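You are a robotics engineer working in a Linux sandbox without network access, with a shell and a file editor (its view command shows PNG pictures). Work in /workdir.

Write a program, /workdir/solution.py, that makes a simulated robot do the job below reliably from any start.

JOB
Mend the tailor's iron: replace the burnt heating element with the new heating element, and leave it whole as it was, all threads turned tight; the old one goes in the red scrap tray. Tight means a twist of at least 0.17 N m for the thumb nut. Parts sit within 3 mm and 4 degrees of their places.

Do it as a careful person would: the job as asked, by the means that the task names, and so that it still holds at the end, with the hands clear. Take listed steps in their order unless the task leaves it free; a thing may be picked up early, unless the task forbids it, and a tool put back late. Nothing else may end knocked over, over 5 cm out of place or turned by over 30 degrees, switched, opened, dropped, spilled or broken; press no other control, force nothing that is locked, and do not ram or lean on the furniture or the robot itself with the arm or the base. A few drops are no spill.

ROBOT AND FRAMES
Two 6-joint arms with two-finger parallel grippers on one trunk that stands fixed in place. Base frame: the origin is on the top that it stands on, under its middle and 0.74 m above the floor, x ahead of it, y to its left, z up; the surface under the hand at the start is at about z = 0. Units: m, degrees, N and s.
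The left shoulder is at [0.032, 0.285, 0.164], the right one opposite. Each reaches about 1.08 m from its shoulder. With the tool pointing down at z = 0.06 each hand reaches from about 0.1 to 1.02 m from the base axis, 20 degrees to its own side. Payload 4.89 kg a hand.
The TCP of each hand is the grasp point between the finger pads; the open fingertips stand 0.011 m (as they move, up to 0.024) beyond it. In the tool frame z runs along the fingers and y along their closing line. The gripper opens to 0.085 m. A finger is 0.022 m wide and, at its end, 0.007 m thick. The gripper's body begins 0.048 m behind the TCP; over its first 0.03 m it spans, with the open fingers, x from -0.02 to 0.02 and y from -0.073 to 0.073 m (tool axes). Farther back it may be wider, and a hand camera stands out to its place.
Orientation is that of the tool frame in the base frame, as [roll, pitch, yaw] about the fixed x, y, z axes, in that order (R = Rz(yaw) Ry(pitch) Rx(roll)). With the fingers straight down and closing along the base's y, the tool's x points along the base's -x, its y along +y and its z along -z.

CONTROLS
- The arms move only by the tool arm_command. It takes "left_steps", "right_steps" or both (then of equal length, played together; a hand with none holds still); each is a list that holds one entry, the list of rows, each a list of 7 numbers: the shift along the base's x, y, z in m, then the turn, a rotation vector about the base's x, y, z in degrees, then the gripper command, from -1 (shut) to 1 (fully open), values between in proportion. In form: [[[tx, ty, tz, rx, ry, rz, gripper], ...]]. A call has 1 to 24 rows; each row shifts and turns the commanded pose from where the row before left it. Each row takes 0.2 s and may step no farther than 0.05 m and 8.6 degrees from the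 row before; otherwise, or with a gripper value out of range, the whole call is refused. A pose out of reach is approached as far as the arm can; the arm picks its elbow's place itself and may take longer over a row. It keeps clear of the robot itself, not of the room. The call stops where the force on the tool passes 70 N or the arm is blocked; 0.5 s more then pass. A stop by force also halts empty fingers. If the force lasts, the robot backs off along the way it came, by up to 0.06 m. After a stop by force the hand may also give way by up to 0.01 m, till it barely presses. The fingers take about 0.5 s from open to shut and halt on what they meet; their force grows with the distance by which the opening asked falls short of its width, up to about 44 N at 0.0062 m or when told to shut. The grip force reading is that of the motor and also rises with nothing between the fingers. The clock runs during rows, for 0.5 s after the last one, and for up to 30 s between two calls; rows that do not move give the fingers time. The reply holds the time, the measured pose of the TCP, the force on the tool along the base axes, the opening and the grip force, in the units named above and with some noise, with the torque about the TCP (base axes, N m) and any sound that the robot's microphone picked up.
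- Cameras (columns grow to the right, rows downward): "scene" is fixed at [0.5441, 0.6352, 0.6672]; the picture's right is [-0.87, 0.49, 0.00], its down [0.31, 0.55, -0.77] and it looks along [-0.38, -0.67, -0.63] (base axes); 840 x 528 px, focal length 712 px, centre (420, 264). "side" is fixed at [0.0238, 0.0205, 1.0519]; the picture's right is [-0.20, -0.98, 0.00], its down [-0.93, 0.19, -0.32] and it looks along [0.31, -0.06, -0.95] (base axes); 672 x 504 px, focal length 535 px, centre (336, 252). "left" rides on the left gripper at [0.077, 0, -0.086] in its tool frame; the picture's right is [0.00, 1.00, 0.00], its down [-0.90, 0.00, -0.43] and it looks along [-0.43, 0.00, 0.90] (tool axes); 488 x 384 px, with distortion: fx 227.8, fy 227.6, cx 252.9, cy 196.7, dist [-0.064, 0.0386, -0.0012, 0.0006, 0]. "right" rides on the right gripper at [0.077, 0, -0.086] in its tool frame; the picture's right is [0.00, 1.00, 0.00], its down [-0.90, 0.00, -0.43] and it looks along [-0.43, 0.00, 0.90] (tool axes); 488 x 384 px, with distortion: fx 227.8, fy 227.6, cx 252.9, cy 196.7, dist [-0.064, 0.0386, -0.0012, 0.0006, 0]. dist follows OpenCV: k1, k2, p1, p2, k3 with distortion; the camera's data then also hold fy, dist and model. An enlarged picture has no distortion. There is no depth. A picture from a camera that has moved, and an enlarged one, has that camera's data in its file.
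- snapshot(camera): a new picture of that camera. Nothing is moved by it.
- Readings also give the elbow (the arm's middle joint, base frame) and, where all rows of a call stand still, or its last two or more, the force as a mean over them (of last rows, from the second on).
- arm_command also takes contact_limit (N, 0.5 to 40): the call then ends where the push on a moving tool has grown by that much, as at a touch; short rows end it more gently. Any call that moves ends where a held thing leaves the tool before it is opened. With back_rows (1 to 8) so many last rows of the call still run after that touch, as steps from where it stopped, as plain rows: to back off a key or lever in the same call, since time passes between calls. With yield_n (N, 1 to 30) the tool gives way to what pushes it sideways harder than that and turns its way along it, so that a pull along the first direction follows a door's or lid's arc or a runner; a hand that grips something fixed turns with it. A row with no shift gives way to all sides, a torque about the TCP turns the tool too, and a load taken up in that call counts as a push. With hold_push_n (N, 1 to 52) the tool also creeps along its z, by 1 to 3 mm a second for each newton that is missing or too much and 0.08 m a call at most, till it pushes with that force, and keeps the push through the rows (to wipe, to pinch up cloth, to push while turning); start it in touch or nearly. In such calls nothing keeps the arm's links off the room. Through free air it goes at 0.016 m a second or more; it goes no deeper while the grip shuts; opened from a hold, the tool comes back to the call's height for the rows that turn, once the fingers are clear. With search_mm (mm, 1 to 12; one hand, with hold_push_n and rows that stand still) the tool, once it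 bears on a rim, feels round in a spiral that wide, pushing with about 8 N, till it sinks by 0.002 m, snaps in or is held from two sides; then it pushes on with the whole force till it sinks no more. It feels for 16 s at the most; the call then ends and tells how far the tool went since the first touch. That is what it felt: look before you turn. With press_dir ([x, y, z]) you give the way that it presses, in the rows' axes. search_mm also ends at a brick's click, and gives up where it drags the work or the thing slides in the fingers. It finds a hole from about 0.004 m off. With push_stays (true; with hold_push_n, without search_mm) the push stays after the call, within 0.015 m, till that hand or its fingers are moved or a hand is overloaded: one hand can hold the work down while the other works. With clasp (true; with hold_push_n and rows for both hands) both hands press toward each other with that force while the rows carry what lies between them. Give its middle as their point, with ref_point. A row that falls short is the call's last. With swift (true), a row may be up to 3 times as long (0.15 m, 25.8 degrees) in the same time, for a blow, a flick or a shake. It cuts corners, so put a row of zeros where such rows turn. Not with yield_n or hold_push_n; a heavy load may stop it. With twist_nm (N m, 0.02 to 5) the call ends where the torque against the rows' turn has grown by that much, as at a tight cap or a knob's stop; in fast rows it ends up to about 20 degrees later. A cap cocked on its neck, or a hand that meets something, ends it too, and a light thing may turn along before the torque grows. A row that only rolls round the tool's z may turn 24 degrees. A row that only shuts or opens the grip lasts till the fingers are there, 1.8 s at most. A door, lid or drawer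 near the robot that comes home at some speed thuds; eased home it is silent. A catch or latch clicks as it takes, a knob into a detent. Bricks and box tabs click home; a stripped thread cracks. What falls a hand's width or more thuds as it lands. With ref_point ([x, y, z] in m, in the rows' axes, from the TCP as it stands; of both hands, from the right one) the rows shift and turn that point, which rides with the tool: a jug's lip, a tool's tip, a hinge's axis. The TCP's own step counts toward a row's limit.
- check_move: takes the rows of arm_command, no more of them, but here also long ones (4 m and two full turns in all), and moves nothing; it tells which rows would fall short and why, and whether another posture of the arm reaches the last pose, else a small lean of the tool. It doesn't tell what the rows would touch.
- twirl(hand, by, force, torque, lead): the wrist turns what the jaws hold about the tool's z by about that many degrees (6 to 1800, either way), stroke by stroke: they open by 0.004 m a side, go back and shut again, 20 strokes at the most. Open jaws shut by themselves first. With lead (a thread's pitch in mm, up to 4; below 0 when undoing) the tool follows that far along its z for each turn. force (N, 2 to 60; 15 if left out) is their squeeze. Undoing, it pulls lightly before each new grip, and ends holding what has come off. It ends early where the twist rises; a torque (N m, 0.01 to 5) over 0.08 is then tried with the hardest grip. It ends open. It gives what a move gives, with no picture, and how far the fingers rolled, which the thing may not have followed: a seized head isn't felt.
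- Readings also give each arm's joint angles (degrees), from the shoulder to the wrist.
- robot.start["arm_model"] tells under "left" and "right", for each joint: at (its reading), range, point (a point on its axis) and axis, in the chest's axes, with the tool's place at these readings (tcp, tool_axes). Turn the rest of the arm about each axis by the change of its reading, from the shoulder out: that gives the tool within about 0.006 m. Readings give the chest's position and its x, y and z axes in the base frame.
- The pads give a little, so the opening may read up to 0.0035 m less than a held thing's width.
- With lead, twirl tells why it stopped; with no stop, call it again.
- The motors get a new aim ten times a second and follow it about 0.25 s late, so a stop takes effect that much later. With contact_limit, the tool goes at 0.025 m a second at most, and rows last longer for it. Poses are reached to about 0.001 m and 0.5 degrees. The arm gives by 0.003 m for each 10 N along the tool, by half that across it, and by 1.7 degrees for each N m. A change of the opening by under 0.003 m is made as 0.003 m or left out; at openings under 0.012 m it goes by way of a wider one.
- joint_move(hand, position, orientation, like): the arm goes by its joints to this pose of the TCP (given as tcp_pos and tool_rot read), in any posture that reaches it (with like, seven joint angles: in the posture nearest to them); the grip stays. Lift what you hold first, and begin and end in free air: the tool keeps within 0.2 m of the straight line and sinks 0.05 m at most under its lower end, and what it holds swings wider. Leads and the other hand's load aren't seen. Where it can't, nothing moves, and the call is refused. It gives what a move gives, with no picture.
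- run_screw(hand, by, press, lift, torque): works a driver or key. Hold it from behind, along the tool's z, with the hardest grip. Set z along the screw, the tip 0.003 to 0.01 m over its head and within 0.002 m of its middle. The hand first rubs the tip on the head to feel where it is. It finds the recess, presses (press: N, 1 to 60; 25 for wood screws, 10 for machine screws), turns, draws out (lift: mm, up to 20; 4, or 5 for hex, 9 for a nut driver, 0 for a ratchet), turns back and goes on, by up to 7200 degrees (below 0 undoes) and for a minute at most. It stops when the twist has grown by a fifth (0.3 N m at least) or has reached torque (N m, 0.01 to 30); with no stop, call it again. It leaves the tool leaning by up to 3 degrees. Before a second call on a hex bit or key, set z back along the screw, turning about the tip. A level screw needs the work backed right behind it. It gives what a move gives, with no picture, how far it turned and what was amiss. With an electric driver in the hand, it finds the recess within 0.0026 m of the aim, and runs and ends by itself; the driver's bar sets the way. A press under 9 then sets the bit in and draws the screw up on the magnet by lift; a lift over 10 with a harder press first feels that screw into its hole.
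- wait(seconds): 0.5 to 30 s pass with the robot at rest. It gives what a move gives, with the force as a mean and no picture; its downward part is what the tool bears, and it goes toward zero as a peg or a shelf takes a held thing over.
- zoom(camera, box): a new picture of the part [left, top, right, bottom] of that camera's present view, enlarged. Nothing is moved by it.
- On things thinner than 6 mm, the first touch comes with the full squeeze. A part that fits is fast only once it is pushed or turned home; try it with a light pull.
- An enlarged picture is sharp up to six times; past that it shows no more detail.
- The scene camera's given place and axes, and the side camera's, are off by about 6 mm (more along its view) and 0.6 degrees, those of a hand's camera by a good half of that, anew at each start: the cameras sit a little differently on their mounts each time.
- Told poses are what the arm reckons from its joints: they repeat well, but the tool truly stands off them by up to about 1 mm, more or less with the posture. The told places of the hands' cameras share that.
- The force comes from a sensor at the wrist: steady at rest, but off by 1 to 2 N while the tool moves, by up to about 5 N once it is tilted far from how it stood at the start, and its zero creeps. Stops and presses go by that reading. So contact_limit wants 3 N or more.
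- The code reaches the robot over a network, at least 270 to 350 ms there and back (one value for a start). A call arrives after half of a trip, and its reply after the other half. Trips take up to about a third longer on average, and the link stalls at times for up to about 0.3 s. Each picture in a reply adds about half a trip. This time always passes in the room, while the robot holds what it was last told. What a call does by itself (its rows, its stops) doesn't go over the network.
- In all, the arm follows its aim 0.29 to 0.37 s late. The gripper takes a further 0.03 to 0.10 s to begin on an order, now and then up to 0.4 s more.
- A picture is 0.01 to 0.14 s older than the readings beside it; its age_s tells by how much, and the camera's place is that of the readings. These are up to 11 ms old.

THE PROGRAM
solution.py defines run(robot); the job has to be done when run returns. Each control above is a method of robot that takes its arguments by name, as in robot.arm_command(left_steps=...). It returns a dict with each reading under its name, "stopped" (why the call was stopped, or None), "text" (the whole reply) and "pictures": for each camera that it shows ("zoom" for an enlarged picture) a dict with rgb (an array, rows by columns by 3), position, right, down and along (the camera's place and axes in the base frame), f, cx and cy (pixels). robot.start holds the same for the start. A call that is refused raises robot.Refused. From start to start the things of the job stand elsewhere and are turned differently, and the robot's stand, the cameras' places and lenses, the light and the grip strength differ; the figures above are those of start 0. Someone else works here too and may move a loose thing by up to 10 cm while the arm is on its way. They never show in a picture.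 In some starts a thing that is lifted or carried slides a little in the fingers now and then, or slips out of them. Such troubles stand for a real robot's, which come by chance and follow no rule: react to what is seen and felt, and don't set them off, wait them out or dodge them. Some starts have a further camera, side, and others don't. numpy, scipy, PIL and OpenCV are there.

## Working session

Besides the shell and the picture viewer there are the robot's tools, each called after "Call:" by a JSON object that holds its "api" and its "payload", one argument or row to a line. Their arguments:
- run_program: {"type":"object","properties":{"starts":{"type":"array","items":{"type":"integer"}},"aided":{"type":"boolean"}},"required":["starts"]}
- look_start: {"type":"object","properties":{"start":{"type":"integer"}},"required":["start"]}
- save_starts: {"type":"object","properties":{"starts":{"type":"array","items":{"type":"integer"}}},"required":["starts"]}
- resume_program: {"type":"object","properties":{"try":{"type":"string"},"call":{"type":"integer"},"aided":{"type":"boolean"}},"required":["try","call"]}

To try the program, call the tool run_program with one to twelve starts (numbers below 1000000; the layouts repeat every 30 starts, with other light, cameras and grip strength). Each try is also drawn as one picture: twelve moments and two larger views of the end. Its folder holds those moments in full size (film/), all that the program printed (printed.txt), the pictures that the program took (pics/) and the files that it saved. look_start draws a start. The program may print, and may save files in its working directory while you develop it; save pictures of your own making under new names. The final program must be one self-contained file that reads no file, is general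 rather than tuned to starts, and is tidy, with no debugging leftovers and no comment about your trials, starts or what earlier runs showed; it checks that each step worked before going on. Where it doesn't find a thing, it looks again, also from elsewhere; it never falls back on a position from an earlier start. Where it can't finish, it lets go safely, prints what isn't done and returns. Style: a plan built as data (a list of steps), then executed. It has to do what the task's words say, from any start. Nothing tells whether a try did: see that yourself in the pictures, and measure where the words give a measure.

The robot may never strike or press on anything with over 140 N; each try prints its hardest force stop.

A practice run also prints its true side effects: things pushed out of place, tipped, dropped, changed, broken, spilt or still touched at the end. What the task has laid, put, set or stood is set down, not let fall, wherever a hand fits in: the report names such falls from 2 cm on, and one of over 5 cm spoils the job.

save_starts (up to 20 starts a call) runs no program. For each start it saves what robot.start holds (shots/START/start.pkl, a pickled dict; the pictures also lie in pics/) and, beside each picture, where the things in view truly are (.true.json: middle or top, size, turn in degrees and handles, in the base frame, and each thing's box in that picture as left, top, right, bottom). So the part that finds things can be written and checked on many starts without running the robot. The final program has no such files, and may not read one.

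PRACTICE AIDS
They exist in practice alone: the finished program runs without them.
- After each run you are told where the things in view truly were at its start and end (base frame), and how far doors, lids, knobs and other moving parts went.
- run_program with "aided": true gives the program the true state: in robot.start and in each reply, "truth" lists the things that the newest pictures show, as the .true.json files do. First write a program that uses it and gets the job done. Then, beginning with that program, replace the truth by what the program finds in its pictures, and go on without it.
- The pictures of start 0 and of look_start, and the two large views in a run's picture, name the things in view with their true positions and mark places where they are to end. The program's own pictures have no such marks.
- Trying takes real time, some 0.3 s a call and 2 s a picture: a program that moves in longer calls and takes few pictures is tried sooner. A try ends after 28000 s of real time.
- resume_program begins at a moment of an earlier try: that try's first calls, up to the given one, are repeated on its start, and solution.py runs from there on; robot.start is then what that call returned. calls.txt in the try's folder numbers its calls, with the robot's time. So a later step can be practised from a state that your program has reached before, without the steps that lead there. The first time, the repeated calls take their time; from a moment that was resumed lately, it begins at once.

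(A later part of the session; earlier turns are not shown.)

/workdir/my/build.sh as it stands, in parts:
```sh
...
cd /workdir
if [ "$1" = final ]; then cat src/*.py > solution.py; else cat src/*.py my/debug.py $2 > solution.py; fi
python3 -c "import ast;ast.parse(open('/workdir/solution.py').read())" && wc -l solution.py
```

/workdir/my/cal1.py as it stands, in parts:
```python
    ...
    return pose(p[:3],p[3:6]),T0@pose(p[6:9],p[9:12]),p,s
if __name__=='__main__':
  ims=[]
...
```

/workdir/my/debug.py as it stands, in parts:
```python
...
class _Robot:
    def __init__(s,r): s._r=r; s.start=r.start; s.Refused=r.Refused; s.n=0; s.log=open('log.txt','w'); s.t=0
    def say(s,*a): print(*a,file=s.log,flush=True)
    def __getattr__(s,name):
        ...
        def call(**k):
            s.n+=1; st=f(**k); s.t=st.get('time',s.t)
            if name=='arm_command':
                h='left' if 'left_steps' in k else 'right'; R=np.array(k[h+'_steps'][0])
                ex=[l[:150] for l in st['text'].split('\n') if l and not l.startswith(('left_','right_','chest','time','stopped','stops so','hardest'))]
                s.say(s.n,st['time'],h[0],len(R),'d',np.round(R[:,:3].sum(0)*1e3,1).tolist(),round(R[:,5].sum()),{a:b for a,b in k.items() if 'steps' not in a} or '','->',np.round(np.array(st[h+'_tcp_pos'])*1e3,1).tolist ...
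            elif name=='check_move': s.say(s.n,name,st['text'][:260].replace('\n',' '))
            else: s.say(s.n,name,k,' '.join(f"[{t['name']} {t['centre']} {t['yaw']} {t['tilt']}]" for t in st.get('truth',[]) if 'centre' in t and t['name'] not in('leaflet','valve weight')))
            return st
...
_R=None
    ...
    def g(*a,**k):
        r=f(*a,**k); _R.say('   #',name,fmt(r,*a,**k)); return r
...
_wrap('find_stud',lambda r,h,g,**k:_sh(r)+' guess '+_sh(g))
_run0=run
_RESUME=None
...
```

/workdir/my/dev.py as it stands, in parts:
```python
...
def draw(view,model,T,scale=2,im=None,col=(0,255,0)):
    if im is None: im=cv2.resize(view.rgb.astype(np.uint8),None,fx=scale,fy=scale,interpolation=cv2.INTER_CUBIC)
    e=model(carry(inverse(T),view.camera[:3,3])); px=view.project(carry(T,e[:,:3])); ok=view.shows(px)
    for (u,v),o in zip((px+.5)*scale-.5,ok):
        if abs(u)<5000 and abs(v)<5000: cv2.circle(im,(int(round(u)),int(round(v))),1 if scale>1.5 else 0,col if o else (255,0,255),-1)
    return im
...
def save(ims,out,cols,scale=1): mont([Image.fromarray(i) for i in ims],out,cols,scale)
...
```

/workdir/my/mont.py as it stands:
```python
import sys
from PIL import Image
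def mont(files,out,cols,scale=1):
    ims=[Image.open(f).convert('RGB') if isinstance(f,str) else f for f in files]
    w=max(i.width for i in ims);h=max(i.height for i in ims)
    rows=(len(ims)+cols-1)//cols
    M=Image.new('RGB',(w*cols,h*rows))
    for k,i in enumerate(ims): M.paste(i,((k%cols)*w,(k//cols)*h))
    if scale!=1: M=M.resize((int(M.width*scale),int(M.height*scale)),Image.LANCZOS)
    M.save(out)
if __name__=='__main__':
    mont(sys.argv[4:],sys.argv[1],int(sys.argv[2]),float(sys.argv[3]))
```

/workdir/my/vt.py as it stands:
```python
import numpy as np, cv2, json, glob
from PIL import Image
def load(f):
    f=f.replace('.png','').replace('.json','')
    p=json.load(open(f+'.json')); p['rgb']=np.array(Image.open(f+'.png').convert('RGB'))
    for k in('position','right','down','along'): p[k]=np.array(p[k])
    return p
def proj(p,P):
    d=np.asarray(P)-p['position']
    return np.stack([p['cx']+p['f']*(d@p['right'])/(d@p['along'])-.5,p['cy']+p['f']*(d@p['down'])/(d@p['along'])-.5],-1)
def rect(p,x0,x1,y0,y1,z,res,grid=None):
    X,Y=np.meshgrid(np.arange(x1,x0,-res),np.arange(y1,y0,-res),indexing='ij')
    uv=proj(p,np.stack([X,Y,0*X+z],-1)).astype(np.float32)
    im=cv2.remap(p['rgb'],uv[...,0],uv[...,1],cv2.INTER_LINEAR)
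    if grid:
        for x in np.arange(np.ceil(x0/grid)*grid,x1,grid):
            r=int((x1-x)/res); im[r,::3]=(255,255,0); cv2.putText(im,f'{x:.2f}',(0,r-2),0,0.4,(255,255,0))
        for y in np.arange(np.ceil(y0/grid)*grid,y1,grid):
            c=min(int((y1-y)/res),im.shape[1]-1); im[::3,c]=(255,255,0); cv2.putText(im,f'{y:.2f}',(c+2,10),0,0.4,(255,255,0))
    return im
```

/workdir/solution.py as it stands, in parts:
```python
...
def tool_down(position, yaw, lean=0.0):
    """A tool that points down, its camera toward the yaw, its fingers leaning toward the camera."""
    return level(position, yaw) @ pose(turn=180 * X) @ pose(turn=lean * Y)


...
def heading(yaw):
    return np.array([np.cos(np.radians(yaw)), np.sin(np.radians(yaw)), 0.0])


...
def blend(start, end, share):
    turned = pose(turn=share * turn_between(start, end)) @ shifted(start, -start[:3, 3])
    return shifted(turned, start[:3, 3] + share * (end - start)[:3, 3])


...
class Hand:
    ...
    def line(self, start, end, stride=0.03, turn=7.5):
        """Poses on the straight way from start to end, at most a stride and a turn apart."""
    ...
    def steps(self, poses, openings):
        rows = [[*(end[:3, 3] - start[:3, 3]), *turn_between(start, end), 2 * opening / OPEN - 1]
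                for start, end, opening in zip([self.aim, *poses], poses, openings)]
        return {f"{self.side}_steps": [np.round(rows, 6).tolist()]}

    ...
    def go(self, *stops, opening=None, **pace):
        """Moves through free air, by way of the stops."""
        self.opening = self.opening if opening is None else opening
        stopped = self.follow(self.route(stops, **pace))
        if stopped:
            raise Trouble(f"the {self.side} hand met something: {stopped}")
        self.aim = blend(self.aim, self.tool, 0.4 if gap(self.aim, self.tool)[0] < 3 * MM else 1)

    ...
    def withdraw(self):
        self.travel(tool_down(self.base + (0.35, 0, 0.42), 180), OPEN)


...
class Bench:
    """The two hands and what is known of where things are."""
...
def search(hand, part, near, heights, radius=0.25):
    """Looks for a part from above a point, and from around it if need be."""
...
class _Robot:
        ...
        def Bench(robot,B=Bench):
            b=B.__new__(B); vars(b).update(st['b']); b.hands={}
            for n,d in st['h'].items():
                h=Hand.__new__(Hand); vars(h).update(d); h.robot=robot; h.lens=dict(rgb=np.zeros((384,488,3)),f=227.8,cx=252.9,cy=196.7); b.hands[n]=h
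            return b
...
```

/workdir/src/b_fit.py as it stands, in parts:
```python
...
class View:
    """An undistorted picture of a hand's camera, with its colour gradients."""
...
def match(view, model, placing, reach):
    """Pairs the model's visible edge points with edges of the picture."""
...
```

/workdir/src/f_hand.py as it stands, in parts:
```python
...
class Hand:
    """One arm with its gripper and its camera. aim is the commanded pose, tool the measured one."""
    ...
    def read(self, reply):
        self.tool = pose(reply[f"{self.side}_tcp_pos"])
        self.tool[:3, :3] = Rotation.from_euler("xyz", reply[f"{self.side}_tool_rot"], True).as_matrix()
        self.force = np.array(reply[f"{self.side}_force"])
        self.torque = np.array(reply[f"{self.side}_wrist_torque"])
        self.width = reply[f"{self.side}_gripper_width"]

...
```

```bash
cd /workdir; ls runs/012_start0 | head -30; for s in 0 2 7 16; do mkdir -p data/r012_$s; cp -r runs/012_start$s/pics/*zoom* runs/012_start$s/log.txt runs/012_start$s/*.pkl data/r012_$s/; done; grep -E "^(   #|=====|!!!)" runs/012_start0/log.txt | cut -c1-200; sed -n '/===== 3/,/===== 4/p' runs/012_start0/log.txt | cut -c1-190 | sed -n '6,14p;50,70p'
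```

```text
calls.txt
film
film.png
log.txt
pics
printed.txt
solution.py
state0_0.pkl
state1_5.pkl
state2_18.pkl
state3_32.pkl
state4_94.pkl
state5_157.pkl
state6_172.pkl
state7_187.pkl
===== 0 find the iron call 0
   # refine iron [240.5, -18.6, 26.5] y-89.9 t0.2 s0.63 sup [1.  0.8] guess [239.7, -20.8, 26.9] y-90.6 t0.1
   # locate iron [240.5, -18.6, 26.5] y-89.9 t0.2
===== 1 calibrate the right camera call 5
   # fix [0.99 3.19 8.42] [ 0.12 -0.1  -0.09] [241.4, -17.5, 26.0] y-90.5 t0.0
===== 2 calibrate the left camera call 18
   # fix [-0.09  0.83  0.22] [0.19 0.19 0.08] [240.2, -17.2, 26.0] y-90.0 t0.0
===== 3 take off the heel nut call 32
   # refine thumb nut [240.1, 77.1, 62.0] y90.0 t0.0 s0.74 sup [1. 1.] guess [240.2, 76.8, 62.0] y90.0 t0.0
   # refine thumb nut [240.7, 143.2, 0.0] y90.0 t0.0 s0.78 sup [1. 1.] guess [240.3, 142.8, 0.0] y90.0 t0.0
===== 4 take off the tip nut call 94
   # refine thumb nut [240.1, -111.0, 62.0] y-90.0 t0.0 s0.65 sup [1. 1.] guess [240.2, -111.3, 62.0] y-90.0 t0.0
   # refine thumb nut [295.3, -149.8, 12.0] y-90.0 t0.0 s0.83 sup [1.  0.5] guess [295.2, -149.3, 12.0] y-90.0 t0.0
===== 5 take off the hood call 157
   # refine hood [239.5, -17.4, 25.8] y-90.2 t0.3 s0.87 sup [0.95 1.  ] guess [240.2, -17.2, 26.0] y-90.0 t0.0
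   # refine hood [542.0, 363.3, 0.1] y-90.2 t0.3 s0.90 sup [0.95 0.7 ] guess [540.3, 362.7, 0.0] y-90.0 t0.0
===== 6 put the burnt element in the tray call 172
   # refine tray [303.9, 246.4, -5.9] y-0.1 t0.1 s0.74 sup [1. 1.] guess [305.9, 247.5, -2.3] y0.0 t0.0
   # locate tray [303.9, 246.4, -5.9] y-0.1 t0.1
   # refine burnt element [239.8, -17.0, 26.0] y-89.8 t0.4 s0.91 sup [1.   0.83] guess [240.2, -17.2, 26.0] y-90.0 t0.0
   # refine burnt element [303.6, 248.3, 82.8] y-179.7 t0.5 s0.77 sup [0.78 0.83] guess [303.3, 246.8, 83.3] y179.9 t0.3
   # measure_grip burnt element moved [-0.3, -1.5, -0.5] y0.4 t0.2
   # refine burnt element [304.4, 245.7, 3.4] y179.6 t0.1 s0.90 sup [0.98 0.5 ] guess [303.9, 246.4, 4.0] y179.9 t0.0
===== 7 put in the new element call 187
   # refine new element [267.2, -299.8, 11.8] y-99.4 t4.1 s0.99 sup [1.   0.83] guess [267.2, -299.8, 11.7] y-99.4 t3.9
   # locate new element [267.2, -299.8, 11.8] y-99.4 t4.1
   # measure_studs [240.0, -16.8, 26.0] y-90.6 t0.0
   # refine new element [267.4, -299.2, 11.1] y-99.4 t3.2 s0.97 sup [1. 1.] guess [267.2, -299.8, 11.8] y-99.4 t4.1
   # refine new element [238.7, -13.7, 78.9] y-91.4 t1.6 s0.59 sup [0.79 1.  ] guess [238.3, -17.0, 83.4] y-91.0 t0.1
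!!!!! the new element is not seen in the hand
36 93.1 l 13 d [0.2, -0.1, -63.4] 0 {'contact_limit': 5} -> [239.9, 76.9, 88.3] [180.0, -0.1, 90.2] F [-0.2, -0.1, 0.7] T [0.01, -0.01, 0.02] w 0.032 j6 -47.6  ["left joints allow a turn abo
37 94.7 l 3 d [0.0, 0.0, 0.0] 0  -> [239.9, 76.9, 88.3] [180.0, -0.1, 90.3] F [-0.4, -0.1, 0.4] T [0.01, -0.05, 0.01] w 0.032 j6 -47.6  ["left joints allow a turn about the tool's z of: [120
38 97.9 l 9 d [0.0, 0.0, 0.0] -45  -> [240.1, 76.5, 88.4] [179.9, -0.1, 45.1] F [-0.2, -1.0, 3.9] T [0.16, 0.15, 0.0] w 0.0241 j6 -92.7  ["left joints allow a turn about the tool's z of: [80
39 100.3 l 7 d [0.0, 0.0, 1.8] 90  -> [239.5, 76.5, 88.6] [179.9, -0.1, 135.2] F [-1.3, -4.7, -4.7] T [0.0, -0.04, -0.01] w 0.0241 j6 -2.6  ["left joints allow a turn about the tool's z of: 
40 104.4 l 9 d [0.0, 0.0, -1.5] -90  -> [240.1, 77.0, 89.5] [179.9, 0.0, 45.1] F [1.4, -1.2, 0.6] T [-0.08, -0.09, -0.03] w 0.0241 j6 -92.9  ["left joints allow a turn about the tool's z of:
41 106.7 l 7 d [0.0, 0.0, 1.8] 90  -> [238.8, 76.9, 89.9] [179.8, -0.1, 134.8] F [-3.9, -4.8, -2.2] T [0.08, -0.04, 0.0] w 0.0241 j6 -2.8  ["left joints allow a turn about the tool's z of: [
42 110.8 l 9 d [0.0, 0.0, -1.5] -90  -> [240.0, 76.6, 89.8] [-179.9, 0.0, 45.0] F [-0.6, 0.2, 0.9] T [-0.02, -0.05, -0.04] w 0.0241 j6 -93.0  ["left joints allow a turn about the tool's z of
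43 113.2 l 7 d [0.0, 0.0, 1.8] 90  -> [238.8, 76.9, 90.1] [180.0, -0.1, 134.8] F [-4.9, -3.3, -1.8] T [0.17, -0.18, -0.04] w 0.0241 j6 -3.0  ["left joints allow a turn about the tool's z of:
44 117.2 l 9 d [0.0, 0.0, -1.5] -90  -> [239.7, 77.0, 90.0] [-179.9, 0.0, 45.0] F [-0.7, -0.1, 0.3] T [-0.04, -0.01, -0.03] w 0.0241 j6 -92.9  ["left joints allow a turn about the tool's z o
80 225.5 l 9 d [0.0, 0.0, -1.5] -90  -> [239.9, 77.2, 94.9] [-179.8, 0.1, 44.8] F [-0.4, -0.4, 0.6] T [0.0, -0.07, -0.01] w 0.0241 j6 -93.2  ["left joints allow a turn about the tool's z of:
81 228.0 l 7 d [0.0, 0.0, 1.8] 90  -> [239.0, 77.1, 95.2] [180.0, -0.1, 135.5] F [-2.9, 1.4, -1.7] T [0.0, -0.05, 0.02] w 0.0241 j6 -2.4  ["left joints allow a turn about the tool's z of: [1
82 231.3 l 9 d [0.0, 0.0, -1.5] -90  -> [239.7, 76.7, 95.1] [-179.9, 0.0, 45.0] F [-0.3, 0.2, 0.8] T [-0.01, -0.01, 0.01] w 0.0238 j6 -92.9  ["left joints allow a turn about the tool's z of:
83 233.7 l 7 d [0.0, 0.0, 1.8] 90  -> [239.3, 76.8, 95.3] [-179.9, 0.0, 135.0] F [0.7, -0.5, -3.9] T [-0.01, -0.06, 0.05] w 0.0238 j6 -2.9  ["left joints allow a turn about the tool's z of: 
84 237.6 l 9 d [0.0, 0.0, -1.5] -90  -> [239.8, 77.1, 95.6] [179.8, 0.0, 45.0] F [0.2, -0.9, 0.1] T [0.03, -0.05, 0.01] w 0.0238 j6 -93.0  ["left joints allow a turn about the tool's z of: [
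85 240.0 l 7 d [0.0, 0.0, 1.8] 90  -> [239.5, 76.8, 96.3] [179.9, -0.1, 135.0] F [-2.8, 0.7, -0.4] T [0.06, 0.03, 0.01] w 0.0238 j6 -2.8  ["left joints allow a turn about the tool's z of: [1
86 241.6 l 3 d [0.0, 0.0, 2.0] 0  -> [239.5, 76.7, 99.8] [179.8, 0.0, 134.8] F [-0.4, 0.1, -0.7] T [0.01, -0.07, -0.01] w 0.0238 j6 -2.9  ["left joints allow a turn about the tool's z of: [1
87 243.2 l 3 d [0.0, 0.0, 11.5] 0  -> [239.5, 76.7, 110.3] [179.8, 0.0, 134.8] F [-0.6, 0.0, -0.3] T [-0.01, -0.1, 0.0] w 0.0238 j6 -2.9  ["left joints allow a turn about the tool's z of: [1
88 245.3 l 6 d [0.4, 65.8, -0.3] -45  -> [240.4, 142.6, 110.0] [180.0, -0.2, 90.2] F [0.0, -0.2, 0.2] T [0.04, -0.03, 0.02] w 0.0238 j6 -56.6  ["left joints allow a turn about the tool's z o
89 247.1 l 4 d [-0.1, 0.1, -74.2] 0  -> [240.1, 143.2, 35.3] [180.0, -0.2, 90.3] F [0.0, 0.2, 0.5] T [-0.02, -0.01, 0.01] w 0.0238 j6 -56.6  ["left joints allow a turn about the tool's z of:
90 249.5 l 12 d [0.1, -0.2, -16.9] 0 {'contact_limit': 3} -> [240.4, 143.0, 28.0] [-180.0, -0.1, 90.1] F [-0.6, 0.5, 1.3] T [-0.04, -0.07, 0.02] w 0.0238 j6 -56.9 stopped in row 8 (left hand
91 251.1 l 2 d [0.0, 0.0, 0.0] 0  -> [240.4, 143.0, 27.9] [-180.0, -0.1, 90.1] F [-0.6, 0.4, 0.6] T [-0.04, -0.09, 0.02] w 0.0346 j6 -56.9  ["left joints allow a turn about the tool's z of: 
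92 252.8 l 3 d [0.0, -0.0, 60.0] 0  -> [240.2, 143.3, 88.3] [-180.0, 0.0, 90.1] F [-0.3, 0.2, -0.5] T [-0.02, -0.04, 0.01] w 0.0346 j6 -56.9  ["left joints allow a turn about the tool's z of
93 zoom {'camera': 'left', 'box': [212, 169, 293, 233]} [new heating element [0.265, -0.315, 0.024] -99.0 4] [iron hood [0.24, -0.026, 0.076] -90.0 0] [thumb nut [0.241, 0.142, 0.009] -128.0
   # refine thumb nut [240.7, 143.2, 0.0] y90.0 t0.0 s0.78 sup [1. 1.] guess [240.3, 142.8, 0.0] y90.0 t0.0
94 255.0 l 3 d [0.0, 0.0, 63.9] 0  -> [239.9, 143.3, 151.5] [-180.0, 0.0, 90.1] F [-0.2, 0.0, -0.2] T [0.02, -0.05, 0.0] w 0.0346 j6 -56.9  ["left joints allow a turn about the tool's z of: 
===== 4 take off the tip nut call 94
```

```bash
cd /workdir; sed -n '/===== 7/,$p' runs/012_start0/log.txt | cut -c1-330; sed -n '/===== 7/,$p' runs/012_start2/log.txt | cut -c1-300;  sed -n '/===== 6/,$p' runs/012_start16/log.txt | cut -c1-260 | tail -9
```

```text
===== 7 put in the new element call 187
188 522.9 l 24 d [106.6, 174.5, 286.5] 90  -> [410.2, 420.0, 419.0] [-180.0, 0.0, -179.9] F [-0.5, 0.0, 0.1] T [0.0, -0.07, 0.01] w 0.0853 j6 -22.3  ["left joints allow a turn about the tool's z of: [150.0, -190.0]"]
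189 525.3 r 7 d [-30.1, 103.0, -50.2] 0  -> [380.3, -317.4, 370.6] [179.9, -15.1, -179.9] F [-0.7, 0.0, 0.8] T [-0.01, -0.12, 0.03] w 0.0853 j6 -4.7  ["right joints allow a turn about the tool's z of: [180.0, -170.0]"]
190 zoom {'camera': 'right', 'box': [0, 0, 488, 384]} [new heating element [0.265, -0.315, 0.024] -99.0 4] [iron hood [0.542, 0.354, 0.05] -90.0 0] [thumb nut [0.241, 0.142, 0.009] -128.0 0] [thumb nut [0.295, -0.15, 0.021] -121.0 0] [element rest [0.28, -0.29, 0.007] -90.0 0]
   # refine new element [267.2, -299.8, 11.8] y-99.4 t4.1 s0.99 sup [1.   0.83] guess [267.2, -299.8, 11.7] y-99.4 t3.9
   # locate new element [267.2, -299.8, 11.8] y-99.4 t4.1
191 check_move every row is in reach
192 532.5 r 20 d [-140.0, 300.1, -180.2] 0  -> [239.4, -17.5, 190.0] [-180.0, -0.1, -179.9] F [-0.3, 0.4, 0.5] T [-0.05, -0.04, 0.03] w 0.0853 j6 48.1  ["right joints allow a turn about the tool's z of: [120.0, -220.0]"]
193 zoom {'camera': 'right', 'box': [119, 58, 387, 269]} [new heating element [0.265, -0.315, 0.024] -99.0 4] [iron hood [0.542, 0.354, 0.05] -90.0 0] [thumb nut [0.241, 0.142, 0.009] -128.0 0] [thumb nut [0.295, -0.15, 0.021] -121.0 0] [iron soleplate [0.239, -0.035, 0.043] -90.0 0] [scrap tray [0.305, 0.245, 0.014] -90.0 0] [e
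   # measure_studs [240.0, -16.8, 26.0] y-90.6 t0.0
194 538.7 r 23 d [36.5, -282.8, -49.5] -9  -> [276.1, -300.5, 140.6] [-179.5, -4.2, 170.7] F [-0.6, 0.6, 0.7] T [-0.08, -0.1, 0.03] w 0.0562 j6 5.5  ["right joints allow a turn about the tool's z of: [170.0, -180.0]"]
195 zoom {'camera': 'right', 'box': [87, 50, 419, 311]} [new heating element [0.265, -0.315, 0.024] -99.0 4] [iron hood [0.542, 0.354, 0.05] -90.0 0] [thumb nut [0.241, 0.142, 0.009] -128.0 0] [thumb nut [0.295, -0.15, 0.021] -121.0 0] [element rest [0.28, -0.29, 0.007] -90.0 0] [iron soleplate [0.239, -0.035, 0.043] -90.0 0]
   # refine new element [267.4, -299.2, 11.1] y-99.4 t3.2 s0.97 sup [1. 1.] guess [267.2, -299.8, 11.8] y-99.4 t4.1
196 540.6 r 1 d [-1.5, 1.5, 0.1] 0  -> [274.1, -299.3, 141.1] [-179.1, -3.2, 170.7] F [-0.3, 0.2, 0.6] T [0.0, -0.05, 0.02] w 0.0562 j6 6.3  ["right joints allow a turn about the tool's z of: [160.0, -180.0]"]
197 545.7 r 21 d [-5.4, -0.1, -100.8] 0 {'contact_limit': 5} -> [267.9, -298.9, 40.5] [-179.2, -3.2, 170.6] F [0.0, 0.4, 0.9] T [-0.04, -0.03, 0.02] w 0.0562 j6 6.3  ["right joints allow a turn about the tool's z of: [160.0, -180.0]"]
198 547.3 r 2 d [0.0, 0.0, 0.0] 0  -> [267.9, -298.9, 40.7] [-179.1, -3.1, 170.6] F [-1.3, 0.4, 3.9] T [-0.02, -0.07, 0.01] w 0.036 j6 6.4  ["right joints allow a turn about the tool's z of: [160.0, -180.0]"]
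199 553.0 r 24 d [-29.4, 240.4, 72.0] 9  -> [237.9, -58.4, 111.8] [-179.9, 0.0, 179.0] F [-0.1, -0.6, -0.2] T [0.02, -0.03, 0.0] w 0.036 j6 45.5  ["right joints allow a turn about the tool's z of: [130.0, -220.0]"]
200 554.7 r 3 d [0.4, 42.0, 0.0] 0  -> [238.3, -16.9, 112.4] [-179.9, 0.0, 179.0] F [0.1, -0.1, -0.9] T [0.03, -0.01, -0.01] w 0.036 j6 49.5  ["right joints allow a turn about the tool's z of: [120.0, -220.0]"]
201 zoom {'camera': 'right', 'box': [0, 0, 488, 384]} [new heating element [0.239, -0.032, 0.086] -91.0 1] [iron hood [0.542, 0.354, 0.05] -90.0 0] [thumb nut [0.241, 0.142, 0.009] -128.0 0] [thumb nut [0.295, -0.15, 0.021] -121.0 0] [burnt heating element [0.289, 0.246, 0.016] 180.0 0] [iron soleplate [0.239, -0.035, 0.043] -90
   # refine new element [238.7, -13.7, 78.9] y-91.4 t1.6 s0.59 sup [0.79 1.  ] guess [238.3, -17.0, 83.4] y-91.0 t0.1
!!!!! the new element is not seen in the hand
===== 7 put in the new element call 188
189 515.8 l 24 d [65.7, 222.3, 277.5] 90  -> [410.4, 420.1, 420.3] [-179.1, 0.0, 180.0] F [0.4, -0.7, -0.1] T [0.1, 0.08, -0.01] w 0.0853 j6 -23.2  ["left joints allow a turn about the tool's z of: [150.0, -190.0]"]
190 517.8 r 5 d [16.9, 52.1, -50.0] 0  -> [425.9, -367.9, 370.0] [179.7, -14.8, -179.7] F [-0.1, 0.2, 0.8] T [0.0, -0.05, 0.01] w 0.0853 j6 -11.3  ["right joints allow a turn about the tool's z of: [180.0, -160.0]"]
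191 zoom {'camera': 'right', 'box': [0, 0, 488, 384]} [new heating element [0.204, -0.3, 0.022] -178.0 5] [iron hood [0.593, 0.304, 0.05] -90.0 0] [thumb nut [0.291, 0.092, 0.009] -38.0 0] [thumb nut [0.346, -0.201, 0.021] -113.0 0] [element rest [0.33, -0.34, 0.007] -90.0 0] [fittings board [0.305,
   # refine new element [221.5, -300.0, 13.1] y-178.1 t5.0 s0.95 sup [0.97 0.92] guess [221.3, -299.8, 12.3] y-178.1 t4.8
   # locate new element [221.5, -300.0, 13.1] y-178.1 t5.0
192 check_move right hand would fall short: row 5, 6, 7 (row 5: the arm would meet the robot's body; short by 0.079 m and 0.0 degrees; another posture of the arm reaches the last pose)
193 check_move right hand would fall short: row 4, 5, 6 (row 4: the arm would meet the robot's body; short by 0.079 m and 0.0 degrees; another posture of the arm reaches the last pose)
194 check_move right hand would fall short: row 4, 5, 6, 7 (row 4: the arm would meet the robot's body; short by 0.024 m and 0.0 degrees; another posture of the arm reaches the last pose)
195 check_move right hand would fall short: row 6 (row 6: the arm would meet the robot's body; short by 0.015 m and 0.0 degrees; another posture of the arm reaches the last pose)
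196 check_move right hand would fall short: row 2, 3, 4, 5, 6, 7 (row 2: the arm would meet the robot's body; short by 0.012 m and 5.0 degrees; another posture of the arm reaches the last pose)
197 check_move right hand would fall short: row 5 (row 5: the arm would meet the robot's body; short by 0.033 m and 0.0 degrees; another posture of the arm reaches the last pose)
198 523.1 r 5 d [-16.4, -52.1, 50.0] 0  -> [409.2, -419.9, 419.5] [180.0, 0.0, -179.7] F [0.5, -0.9, 0.9] T [0.15, 0.08, 0.01] w 0.0853 j6 -22.8  ["right joints allow a turn about the tool's z of: [190.0, -150.0]"]
199 check_move left hand would fall short: row 9, 10, 11, 12, 13, 14, 15, 16, 17, 18, 19, 20, 21, 22, 23 (row 9: the arm would meet the other arm; short by 0.029 m and 0.0 degrees; another posture of the arm reaches the last pose)
200 check_move left hand would fall short: row 9, 10, 11, 12, 13, 14, 15, 16, 17, 18 (row 9: the arm would meet the other arm; short by 0.029 m and 0.0 degrees; another posture of the arm reaches the last pose)
201 check_move left hand would fall short: row 10, 11, 12, 13, 14, 15, 16, 17, 18 (row 10: the arm would meet the other arm; short by 0.07 m and 0.0 degrees; another posture of the arm reaches the last pose)
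!!!!! no hand reaches the new element
176 503.7 l 1 d [-1.4, -0.0, 0.0] 0  -> [287.9, 33.1, 155.2] [-179.9, 0.0, 179.9] F [0.3, 0.1, 0.1] T [-0.04, 0.06, 0.02] w 0.0563 j6 42.0  ["left joints allow a turn about the tool's z of: [210.0, -130.0]"]
177 508.7 l 20 d [0.7, 0.2, -99.9] 0 {'contact_limit': 5} -> [288.0, 33.2, 55.3] [-179.9, 0.5, 179.9] F [0.3, 0.4, 0.1] T [-0.08, 0.03, 0.03] w 0.0563 j6 42.2  ["left joints allow a turn about the tool's z of: [210.0, -130.0]"]
178 510.7 l 2 d [0.0, 0.0, 0.0] 0  -> [288.1, 33.0, 55.4] [-179.9, 0.5, 179.9] F [0.2, -0.1, -0.3] T [0.05, 0.01, 0.04] w 0.036 j6 42.2  ["left joints allow a turn about the tool's z of: [210.0, -130.0]"]
179 514.9 l 15 d [0.0, 0.0, 57.0] 0 {'contact_limit': 18} -> [287.7, 33.5, 111.9] [-179.9, 0.5, 179.9] F [0.2, 0.2, -2.1] T [-0.06, 0.03, 0.01] w 0.036 j6 42.2  ["left joints allow a turn about the tool's z of: [210.0, -130.0]"]
180 520.7 l 24 d [5.3, 1.3, -0.3] -173  -> [292.1, 33.8, 112.4] [-179.8, 0.2, 7.4] F [0.3, 0.6, -1.5] T [-0.09, 0.04, 0.01] w 0.036 j6 -130.9  ["left joints allow a turn about the tool's z of: [40.0, -300.0]"]
181 522.0 l 1 d [0.2, 0.1, 0.0] -7  -> [293.4, 34.2, 112.0] [-179.8, 0.2, 0.3] F [0.1, 0.2, -1.9] T [-0.04, 0.03, 0.02] w 0.036 j6 -138.2  ["left joints allow a turn about the tool's z of: [30.0, -310.0]"]
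182 zoom {'camera': 'left', 'box': [0, 0, 488, 384]} [new heating element [0.373, -0.307, 0.022] -175.0 12] [iron hood [0.591, 0.405, 0.05] -90.0 0] [thumb nut [0.29, 0.192, 0.009] -124.0 0] [thumb nut [0.345, -0.1, 0.021] -133.0 0] [burnt heating element [0.2
   # refine burnt element [293.1, 35.2, 83.0] y90.5 t0.2 s0.66 sup [0.79 0.09] guess [293.3, 34.3, 83.0] y90.3 t0.3
!!!!! the burnt element is not seen in the hand
```

```bash
cd /workdir; tail -3 runs/012_start7/log.txt | cut -c1-200; grep -h "tray" runs/012_start{2,7}/log.txt | grep "#"; ls data/r012_0/*.png | tail -9; python3 my/mont.py /tmp/m.png 3 1.1 data/r012_0/{201,193,195,183}_zoom.png data/r012_7/204_zoom.png $(ls data/r012_2/*.png | tail -2 | head -1)
```

```text
204 zoom {'camera': 'right', 'box': [0, 0, 488, 384]} [new heating element [0.289, 0.016, 0.095] -91.0 0] [iron hood [0.592, 0.402, 0.05] -90.0 0] [thumb nut [0.291, 0.191, 0.009] -122.0 0] [thumb nut
   # refine new element [290.5, 31.7, 83.2] y-90.5 t0.2 s0.57 sup [0.79 1.  ] guess [290.0, 31.2, 83.3] y-90.7 t0.2
!!!!! the new element is not seen in the hand
   # refine tray [343.6, 197.3, -0.1] y-0.2 t0.0 s0.52 sup [1. 1.] guess [343.5, 197.2, -0.2] y-0.2 t0.0
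   # locate tray [343.6, 197.3, -0.1] y-0.2 t0.0
   # refine tray [356.0, 296.9, -3.9] y-0.3 t0.0 s0.67 sup [1. 1.] guess [356.0, 296.9, -3.4] y-0.3 t0.0
   # locate tray [356.0, 296.9, -3.9] y-0.3 t0.0
data/r012_0/212_zoom.png
data/r012_0/215_zoom.png
data/r012_0/217_zoom.png
data/r012_0/223_zoom.png
data/r012_0/229_zoom.png
data/r012_0/232_zoom.png
data/r012_0/235_zoom.png
data/r012_0/237_zoom.png
data/r012_0/244_zoom.pngTraceback (most recent call last):
  File "/workdir/my/mont.py", line 12, in <module>
    mont(sys.argv[4:],sys.argv[1],int(sys.argv[2]),float(sys.argv[3]))
    ~~~~^^^^^^^^^^^^^^^^^^^^^^^^^^^^^^^^^^^^^^^^^^^^^^^^^^^^^^^^^^^^^^
  File "/workdir/my/mont.py", line 4, in mont
    ims=[Image.open(f).convert('RGB') if isinstance(f,str) else f for f in files]
         ~~~~~~~~~~^^^
    fp = builtins.open(filename, "rb")
FileNotFoundError: [Errno 2] No such file or directory: 'data/r012_0/201_zoom.png'
```

View /tmp/m.png

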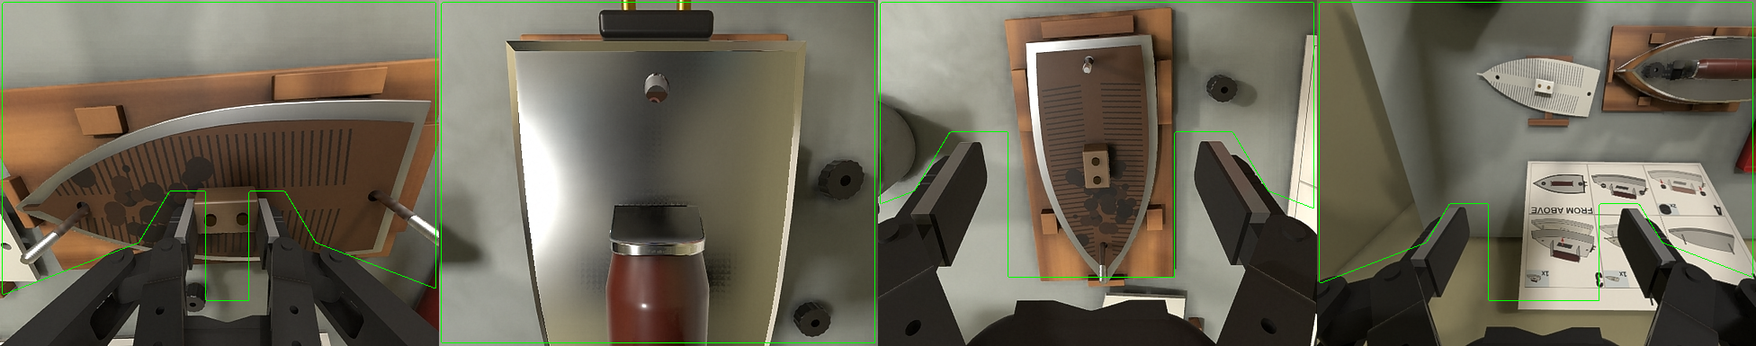

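```bash
cd /workdir; python3 - <<'E'
s=open('my/debug.py').read()
s=s.replace("""ex=[l[:150] for l in st['text'].split('\\n') if l and not l.startswith(('left_','right_','chest','time','stopped','stops so','hardest'))]""","""ex=[l[:150] for l in st['text'].split('\\n') if l and not l.startswith(('left_','right_','chest','time','stopped','stops so','hardest')) and 'joints allow' not in l]""")
s=s.replace("(st['stopped'] or '')[:60]","(st['stopped'] or '').replace(' hand','').replace('the force on the tool changed by as much as was asked','touch').replace('the commanded pose','cmd').replace('stopped in ','')[:90]")
s=s.replace("""' '.join(f"[{t['name']} {t['centre']} {t['yaw']} {t['tilt']}]" for t in st.get('truth',[]) if 'centre' in t and t['name'] not in('leaflet','valve weight')))""","""' '.join(f"[{t['name'].split()[t['name'][0] in 'its']} {[round(c*1e3) for c in t['centre']]} {t['yaw']:.0f} {t['tilt']}]" for t in st.get('truth',[]) if 'centre' in t and s.news(t)))""")
s=s.replace("    def say(s","    seen=set()\n    def news(s,t):\n        k=(t['name'],tuple(t['centre']),t['yaw'],t['tilt']); r=k not in s.seen; s.seen.add(k); return r\n    def say(s")
s=s.replace("_run0=run","""_look0=Hand.look
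def _look(h,*a,**k):
    v=_look0(h,*a,**k); v.n=_R.n; _meta(n=v.n,fix=h.lens_fix.tolist(),w=h.width,tool=h.tool.tolist()); return v
Hand.look=_look
def _meta(**k): open('meta.jsonl','a').write(_js.dumps(k)+'\\n')
_ref0=refine
def refine(v,p,g,*a,**k):
    r=_ref0(v,p,g,*a,**k); _meta(n=v[0].n,part=p.name,T=r[0].tolist(),guess=g.tolist(),s=r[1]); return r
_run0=run""")
open('my/debug.py','w').write(s)
E
cat > my/pic.py <<'E'
from dev import *
import re,os
def folder(r): return r if '/' in r else f'/workdir/runs/{r}'
def files(r):
    d=folder(r); calls=[int(l.split()[0]) for l in open(d+'/log.txt') if re.match(r'\d+ zoom',l)]
    fs=sorted(glob.glob(d+'/pics/*zoom.png')+glob.glob(d+'/*zoom.png'),key=lambda f:int(os.path.basename(f).split('_')[0]))
    return dict(zip(calls,fs[-len(calls):]))
def metas(r):
    f=folder(r)+'/meta.jsonl'; return [json.loads(l) for l in open(f)] if os.path.exists(f) else []
def view(r,n):
    m=[m for m in metas(r) if m['n']==n and 'fix' in m]
    return View(load(files(r)[n]),np.array(m[0]['fix']),m[0]['w']) if m else View(load(files(r)[n]))
PARTS={p.name:p for p in list(globals().values()) if isinstance(p,Part)}
def overlay(r,n,scale=1):
    v=view(r,n); im=cv2.resize(v.rgb.astype(np.uint8),None,fx=scale,fy=scale)
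    for m in metas(r):
        if m['n']==n and m.get('part') in PARTS: draw(v,PARTS[m['part']].edges,np.array(m['T']),scale,im)
    cv2.putText(im,f'{r[-8:]} {n}',(2,12),0,.45,(255,255,0)); return im
if __name__=='__main__':
    a=sys.argv[1:]; cols=int(a.pop(0)); sc=float(a.pop(0)); ims=[]
    if os.path.exists('/tmp/m.png'): os.remove('/tmp/m.png')
    for x in a:
        if not x.isdigit(): r=x
        else: ims.append(overlay(r,int(x)))
    save(ims,'/tmp/m.png',cols,sc)
E
cd my; python3 pic.py 3 1.1 012_start0 201 193 195 012_start7 204 012_start2 175 187
```

```text
Traceback (most recent call last):
  File "/workdir/my/pic.py", line 24, in <module>
    else: ims.append(overlay(r,int(x)))
                     ~~~~~~~^^^^^^^^^^
  File "/workdir/my/pic.py", line 15, in overlay
    v=view(r,n); im=cv2.resize(v.rgb.astype(np.uint8),None,fx=scale,fy=scale)
  File "/workdir/my/pic.py", line 12, in view
    return View(load(files(r)[n]),np.array(m[0]['fix']),m[0]['w']) if m else View(load(files(r)[n]))
                                                                                       ~~~~~~~~^^^
KeyError: 187
```

View /tmp/m.png

```text
The path /tmp/m.png does not exist. Please provide a valid path.
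```

```bash
cd /workdir/my; python3 -c "
from pic import *
print(list(files('012_start2'))[-6:])"; python3 pic.py 3 1.1 012_start0 201 193 195 012_start7 204 012_start2 $(grep -E '^[0-9]+ zoom' ../runs/012_start2/log.txt | tail -5 | cut -d' ' -f1 | sed -n '1p;4p')
```

```text
[173, 175, 177, 183, 188, 191]
```

View /tmp/m.png

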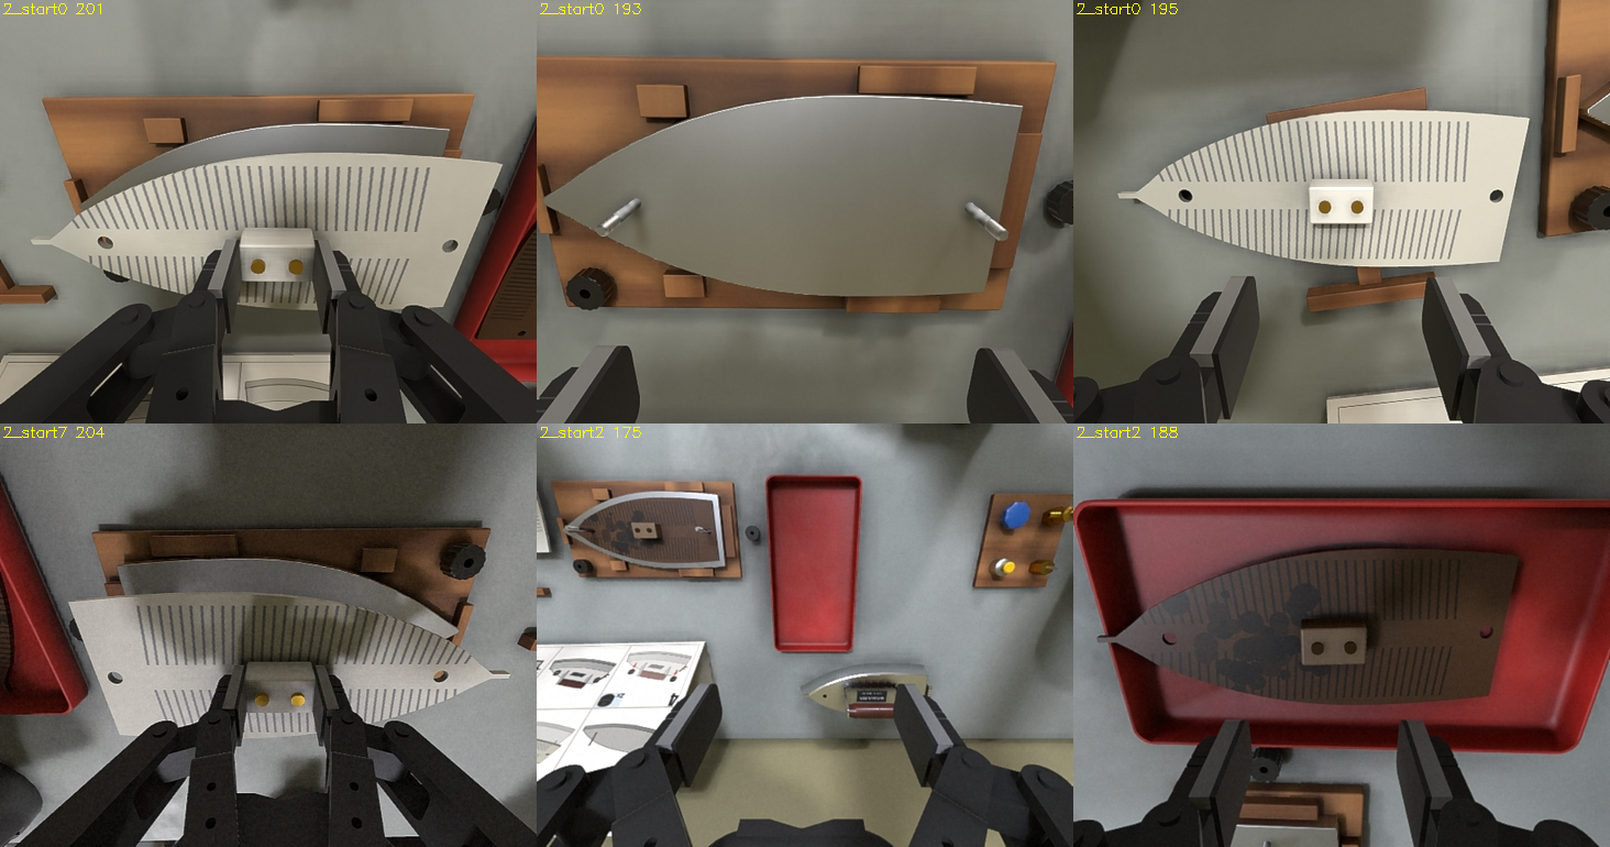

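```bash
cd /workdir
cat > my/e1.py <<'E'
import re
def run(robot):
    b=Bench(robot); b.hands['left'].withdraw(); h=b.hands['right']; h.withdraw()
    h.go(tool_down((0.42,-0.3,0.35),200))
    rs=np.arange(0.30,0.125,-0.01)
    for az in(0,30,55):
        for lean in(0,15,30,45):
            out=[]
            for rel in range(45,316,45):
                P=lambda r,z=0.035: tool_down(h.base+r*heading(az)+z*Z,az+rel,lean)
                way=[blend(h.aim,P(0.4,0.2),0.001)]+h.line(h.aim,P(0.38,0.2),1,60)+[P(0.34)]; n=len(way)
                way+=[P(r) for r in rs]
                t=robot.check_move(**h.steps(way,[0.056]*len(way)))['text']
                m=re.search(r'short: row ([\d, ]+)\(row \d+: ([^;]*)',t)
                if not m: out.append('ok'); continue
                k=[int(x) for x in m.group(1).replace(',',' ').split()][0]-n-1
                out.append((f'{rs[k]+.01:.2f}' if k>=0 else 'pre')+m.group(2).replace("the arm would meet",'').replace(" the robot's ",'')[:5])
            print(az,lean,out)
E
cat src/*.py my/e1.py > solution.py
```

```text
(no output)
```

Call:
{"api": "run_program", "payload": {
  "starts": [2],
  "aided": true
}}

```text
start 2: the program ran to its end; ended at 35 s after 87 calls; force stops 0; side effects: none; picture: runs/013_start2/film.png
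truly, at the start (base frame, m): new heating element middle [0.204, -0.3, 0.022], turned -178.0 degrees; iron hood middle [0.29, -0.076, 0.076], turned -90.0 degrees; thumb nut middle [0.29, 0.026, 0.071], turned -90.0 degrees; thumb nut middle [0.29, -0.162, 0.071], turned -90.0 degrees; red scrap tray inside top [0.355, 0.195, 0.004], turned -90.0 degrees; leaflet middle [0.589, -0.227, 0.133], turned -89.0 degrees; scrap tray middle [0.355, 0.195, 0.014], turned -90.0 degrees; element rest middle [0.33, -0.34, 0.007], turned -90.0 degrees
truly, at the end (base frame, m): new heating element middle [0.204, -0.3, 0.022], turned -178.0 degrees; iron hood middle [0.29, -0.076, 0.076], turned -90.0 degrees; thumb nut middle [0.29, 0.026, 0.071], turned -90.0 degrees; thumb nut middle [0.29, -0.162, 0.071], turned -90.0 degrees; red scrap tray inside top [0.355, 0.195, 0.004], turned -90.0 degrees; leaflet middle [0.589, -0.227, 0.133], turned -89.0 degrees; element rest middle [0.33, -0.34, 0.007], turned -90.0 degrees; valve weight middle [0.345, 0.52, 0.027], turned -90.0 degrees; iron soleplate middle [0.29, -0.085, 0.043], turned -90.0 degrees; fittings board middle [0.305, 0.555, 0.009], turned -90.0 degrees
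0 0 ['0.25body', '0.25body', '0.25body', '0.25body', '0.25body', '0.25body', '0.25body']
0 15 ['0.29body', '0.22body', '0.21body', '0.17body', '0.20body', '0.25body', '0.30body']
0 30 ['0.31body', '0.22body', '0.18body', 'ok', '0.14body', '0.24body', 'prebody']
0 45 ['prebody', '0.21body', '0.15body', 'ok', '0.14body', '0.22body', 'prebody']
30 0 ['0.25body', '0.25body', '0.25body', '0.25body', '0.25body', '0.25body', '0.25body']
30 15 ['0.29body', '0.22body', '0.21body', '0.17body', '0.20body', '0.25body', '0.30body']
30 30 ['0.31body', '0.22body', '0.18body', 'ok', '0.15body', '0.24body', 'prebody']
30 45 ['prebody', '0.21body', '0.15body', 'ok', '0.15body', '0.22body', 'prebody']
55 0 ['0.25body', '0.25body', '0.25body', '0.25body', '0.25body', '0.25body', '0.25body']
55 15 ['0.29body', '0.22body', '0.21body', '0.17body', '0.20body', '0.25body', '0.30body']
55 30 ['0.31body', '0.22body', '0.18body', 'ok', '0.14body', '0.24body', 'prebody']
55 45 ['prebody', '0.21body', '0.15body', 'ok', '0.15body', '0.22body', 'prebody']
```

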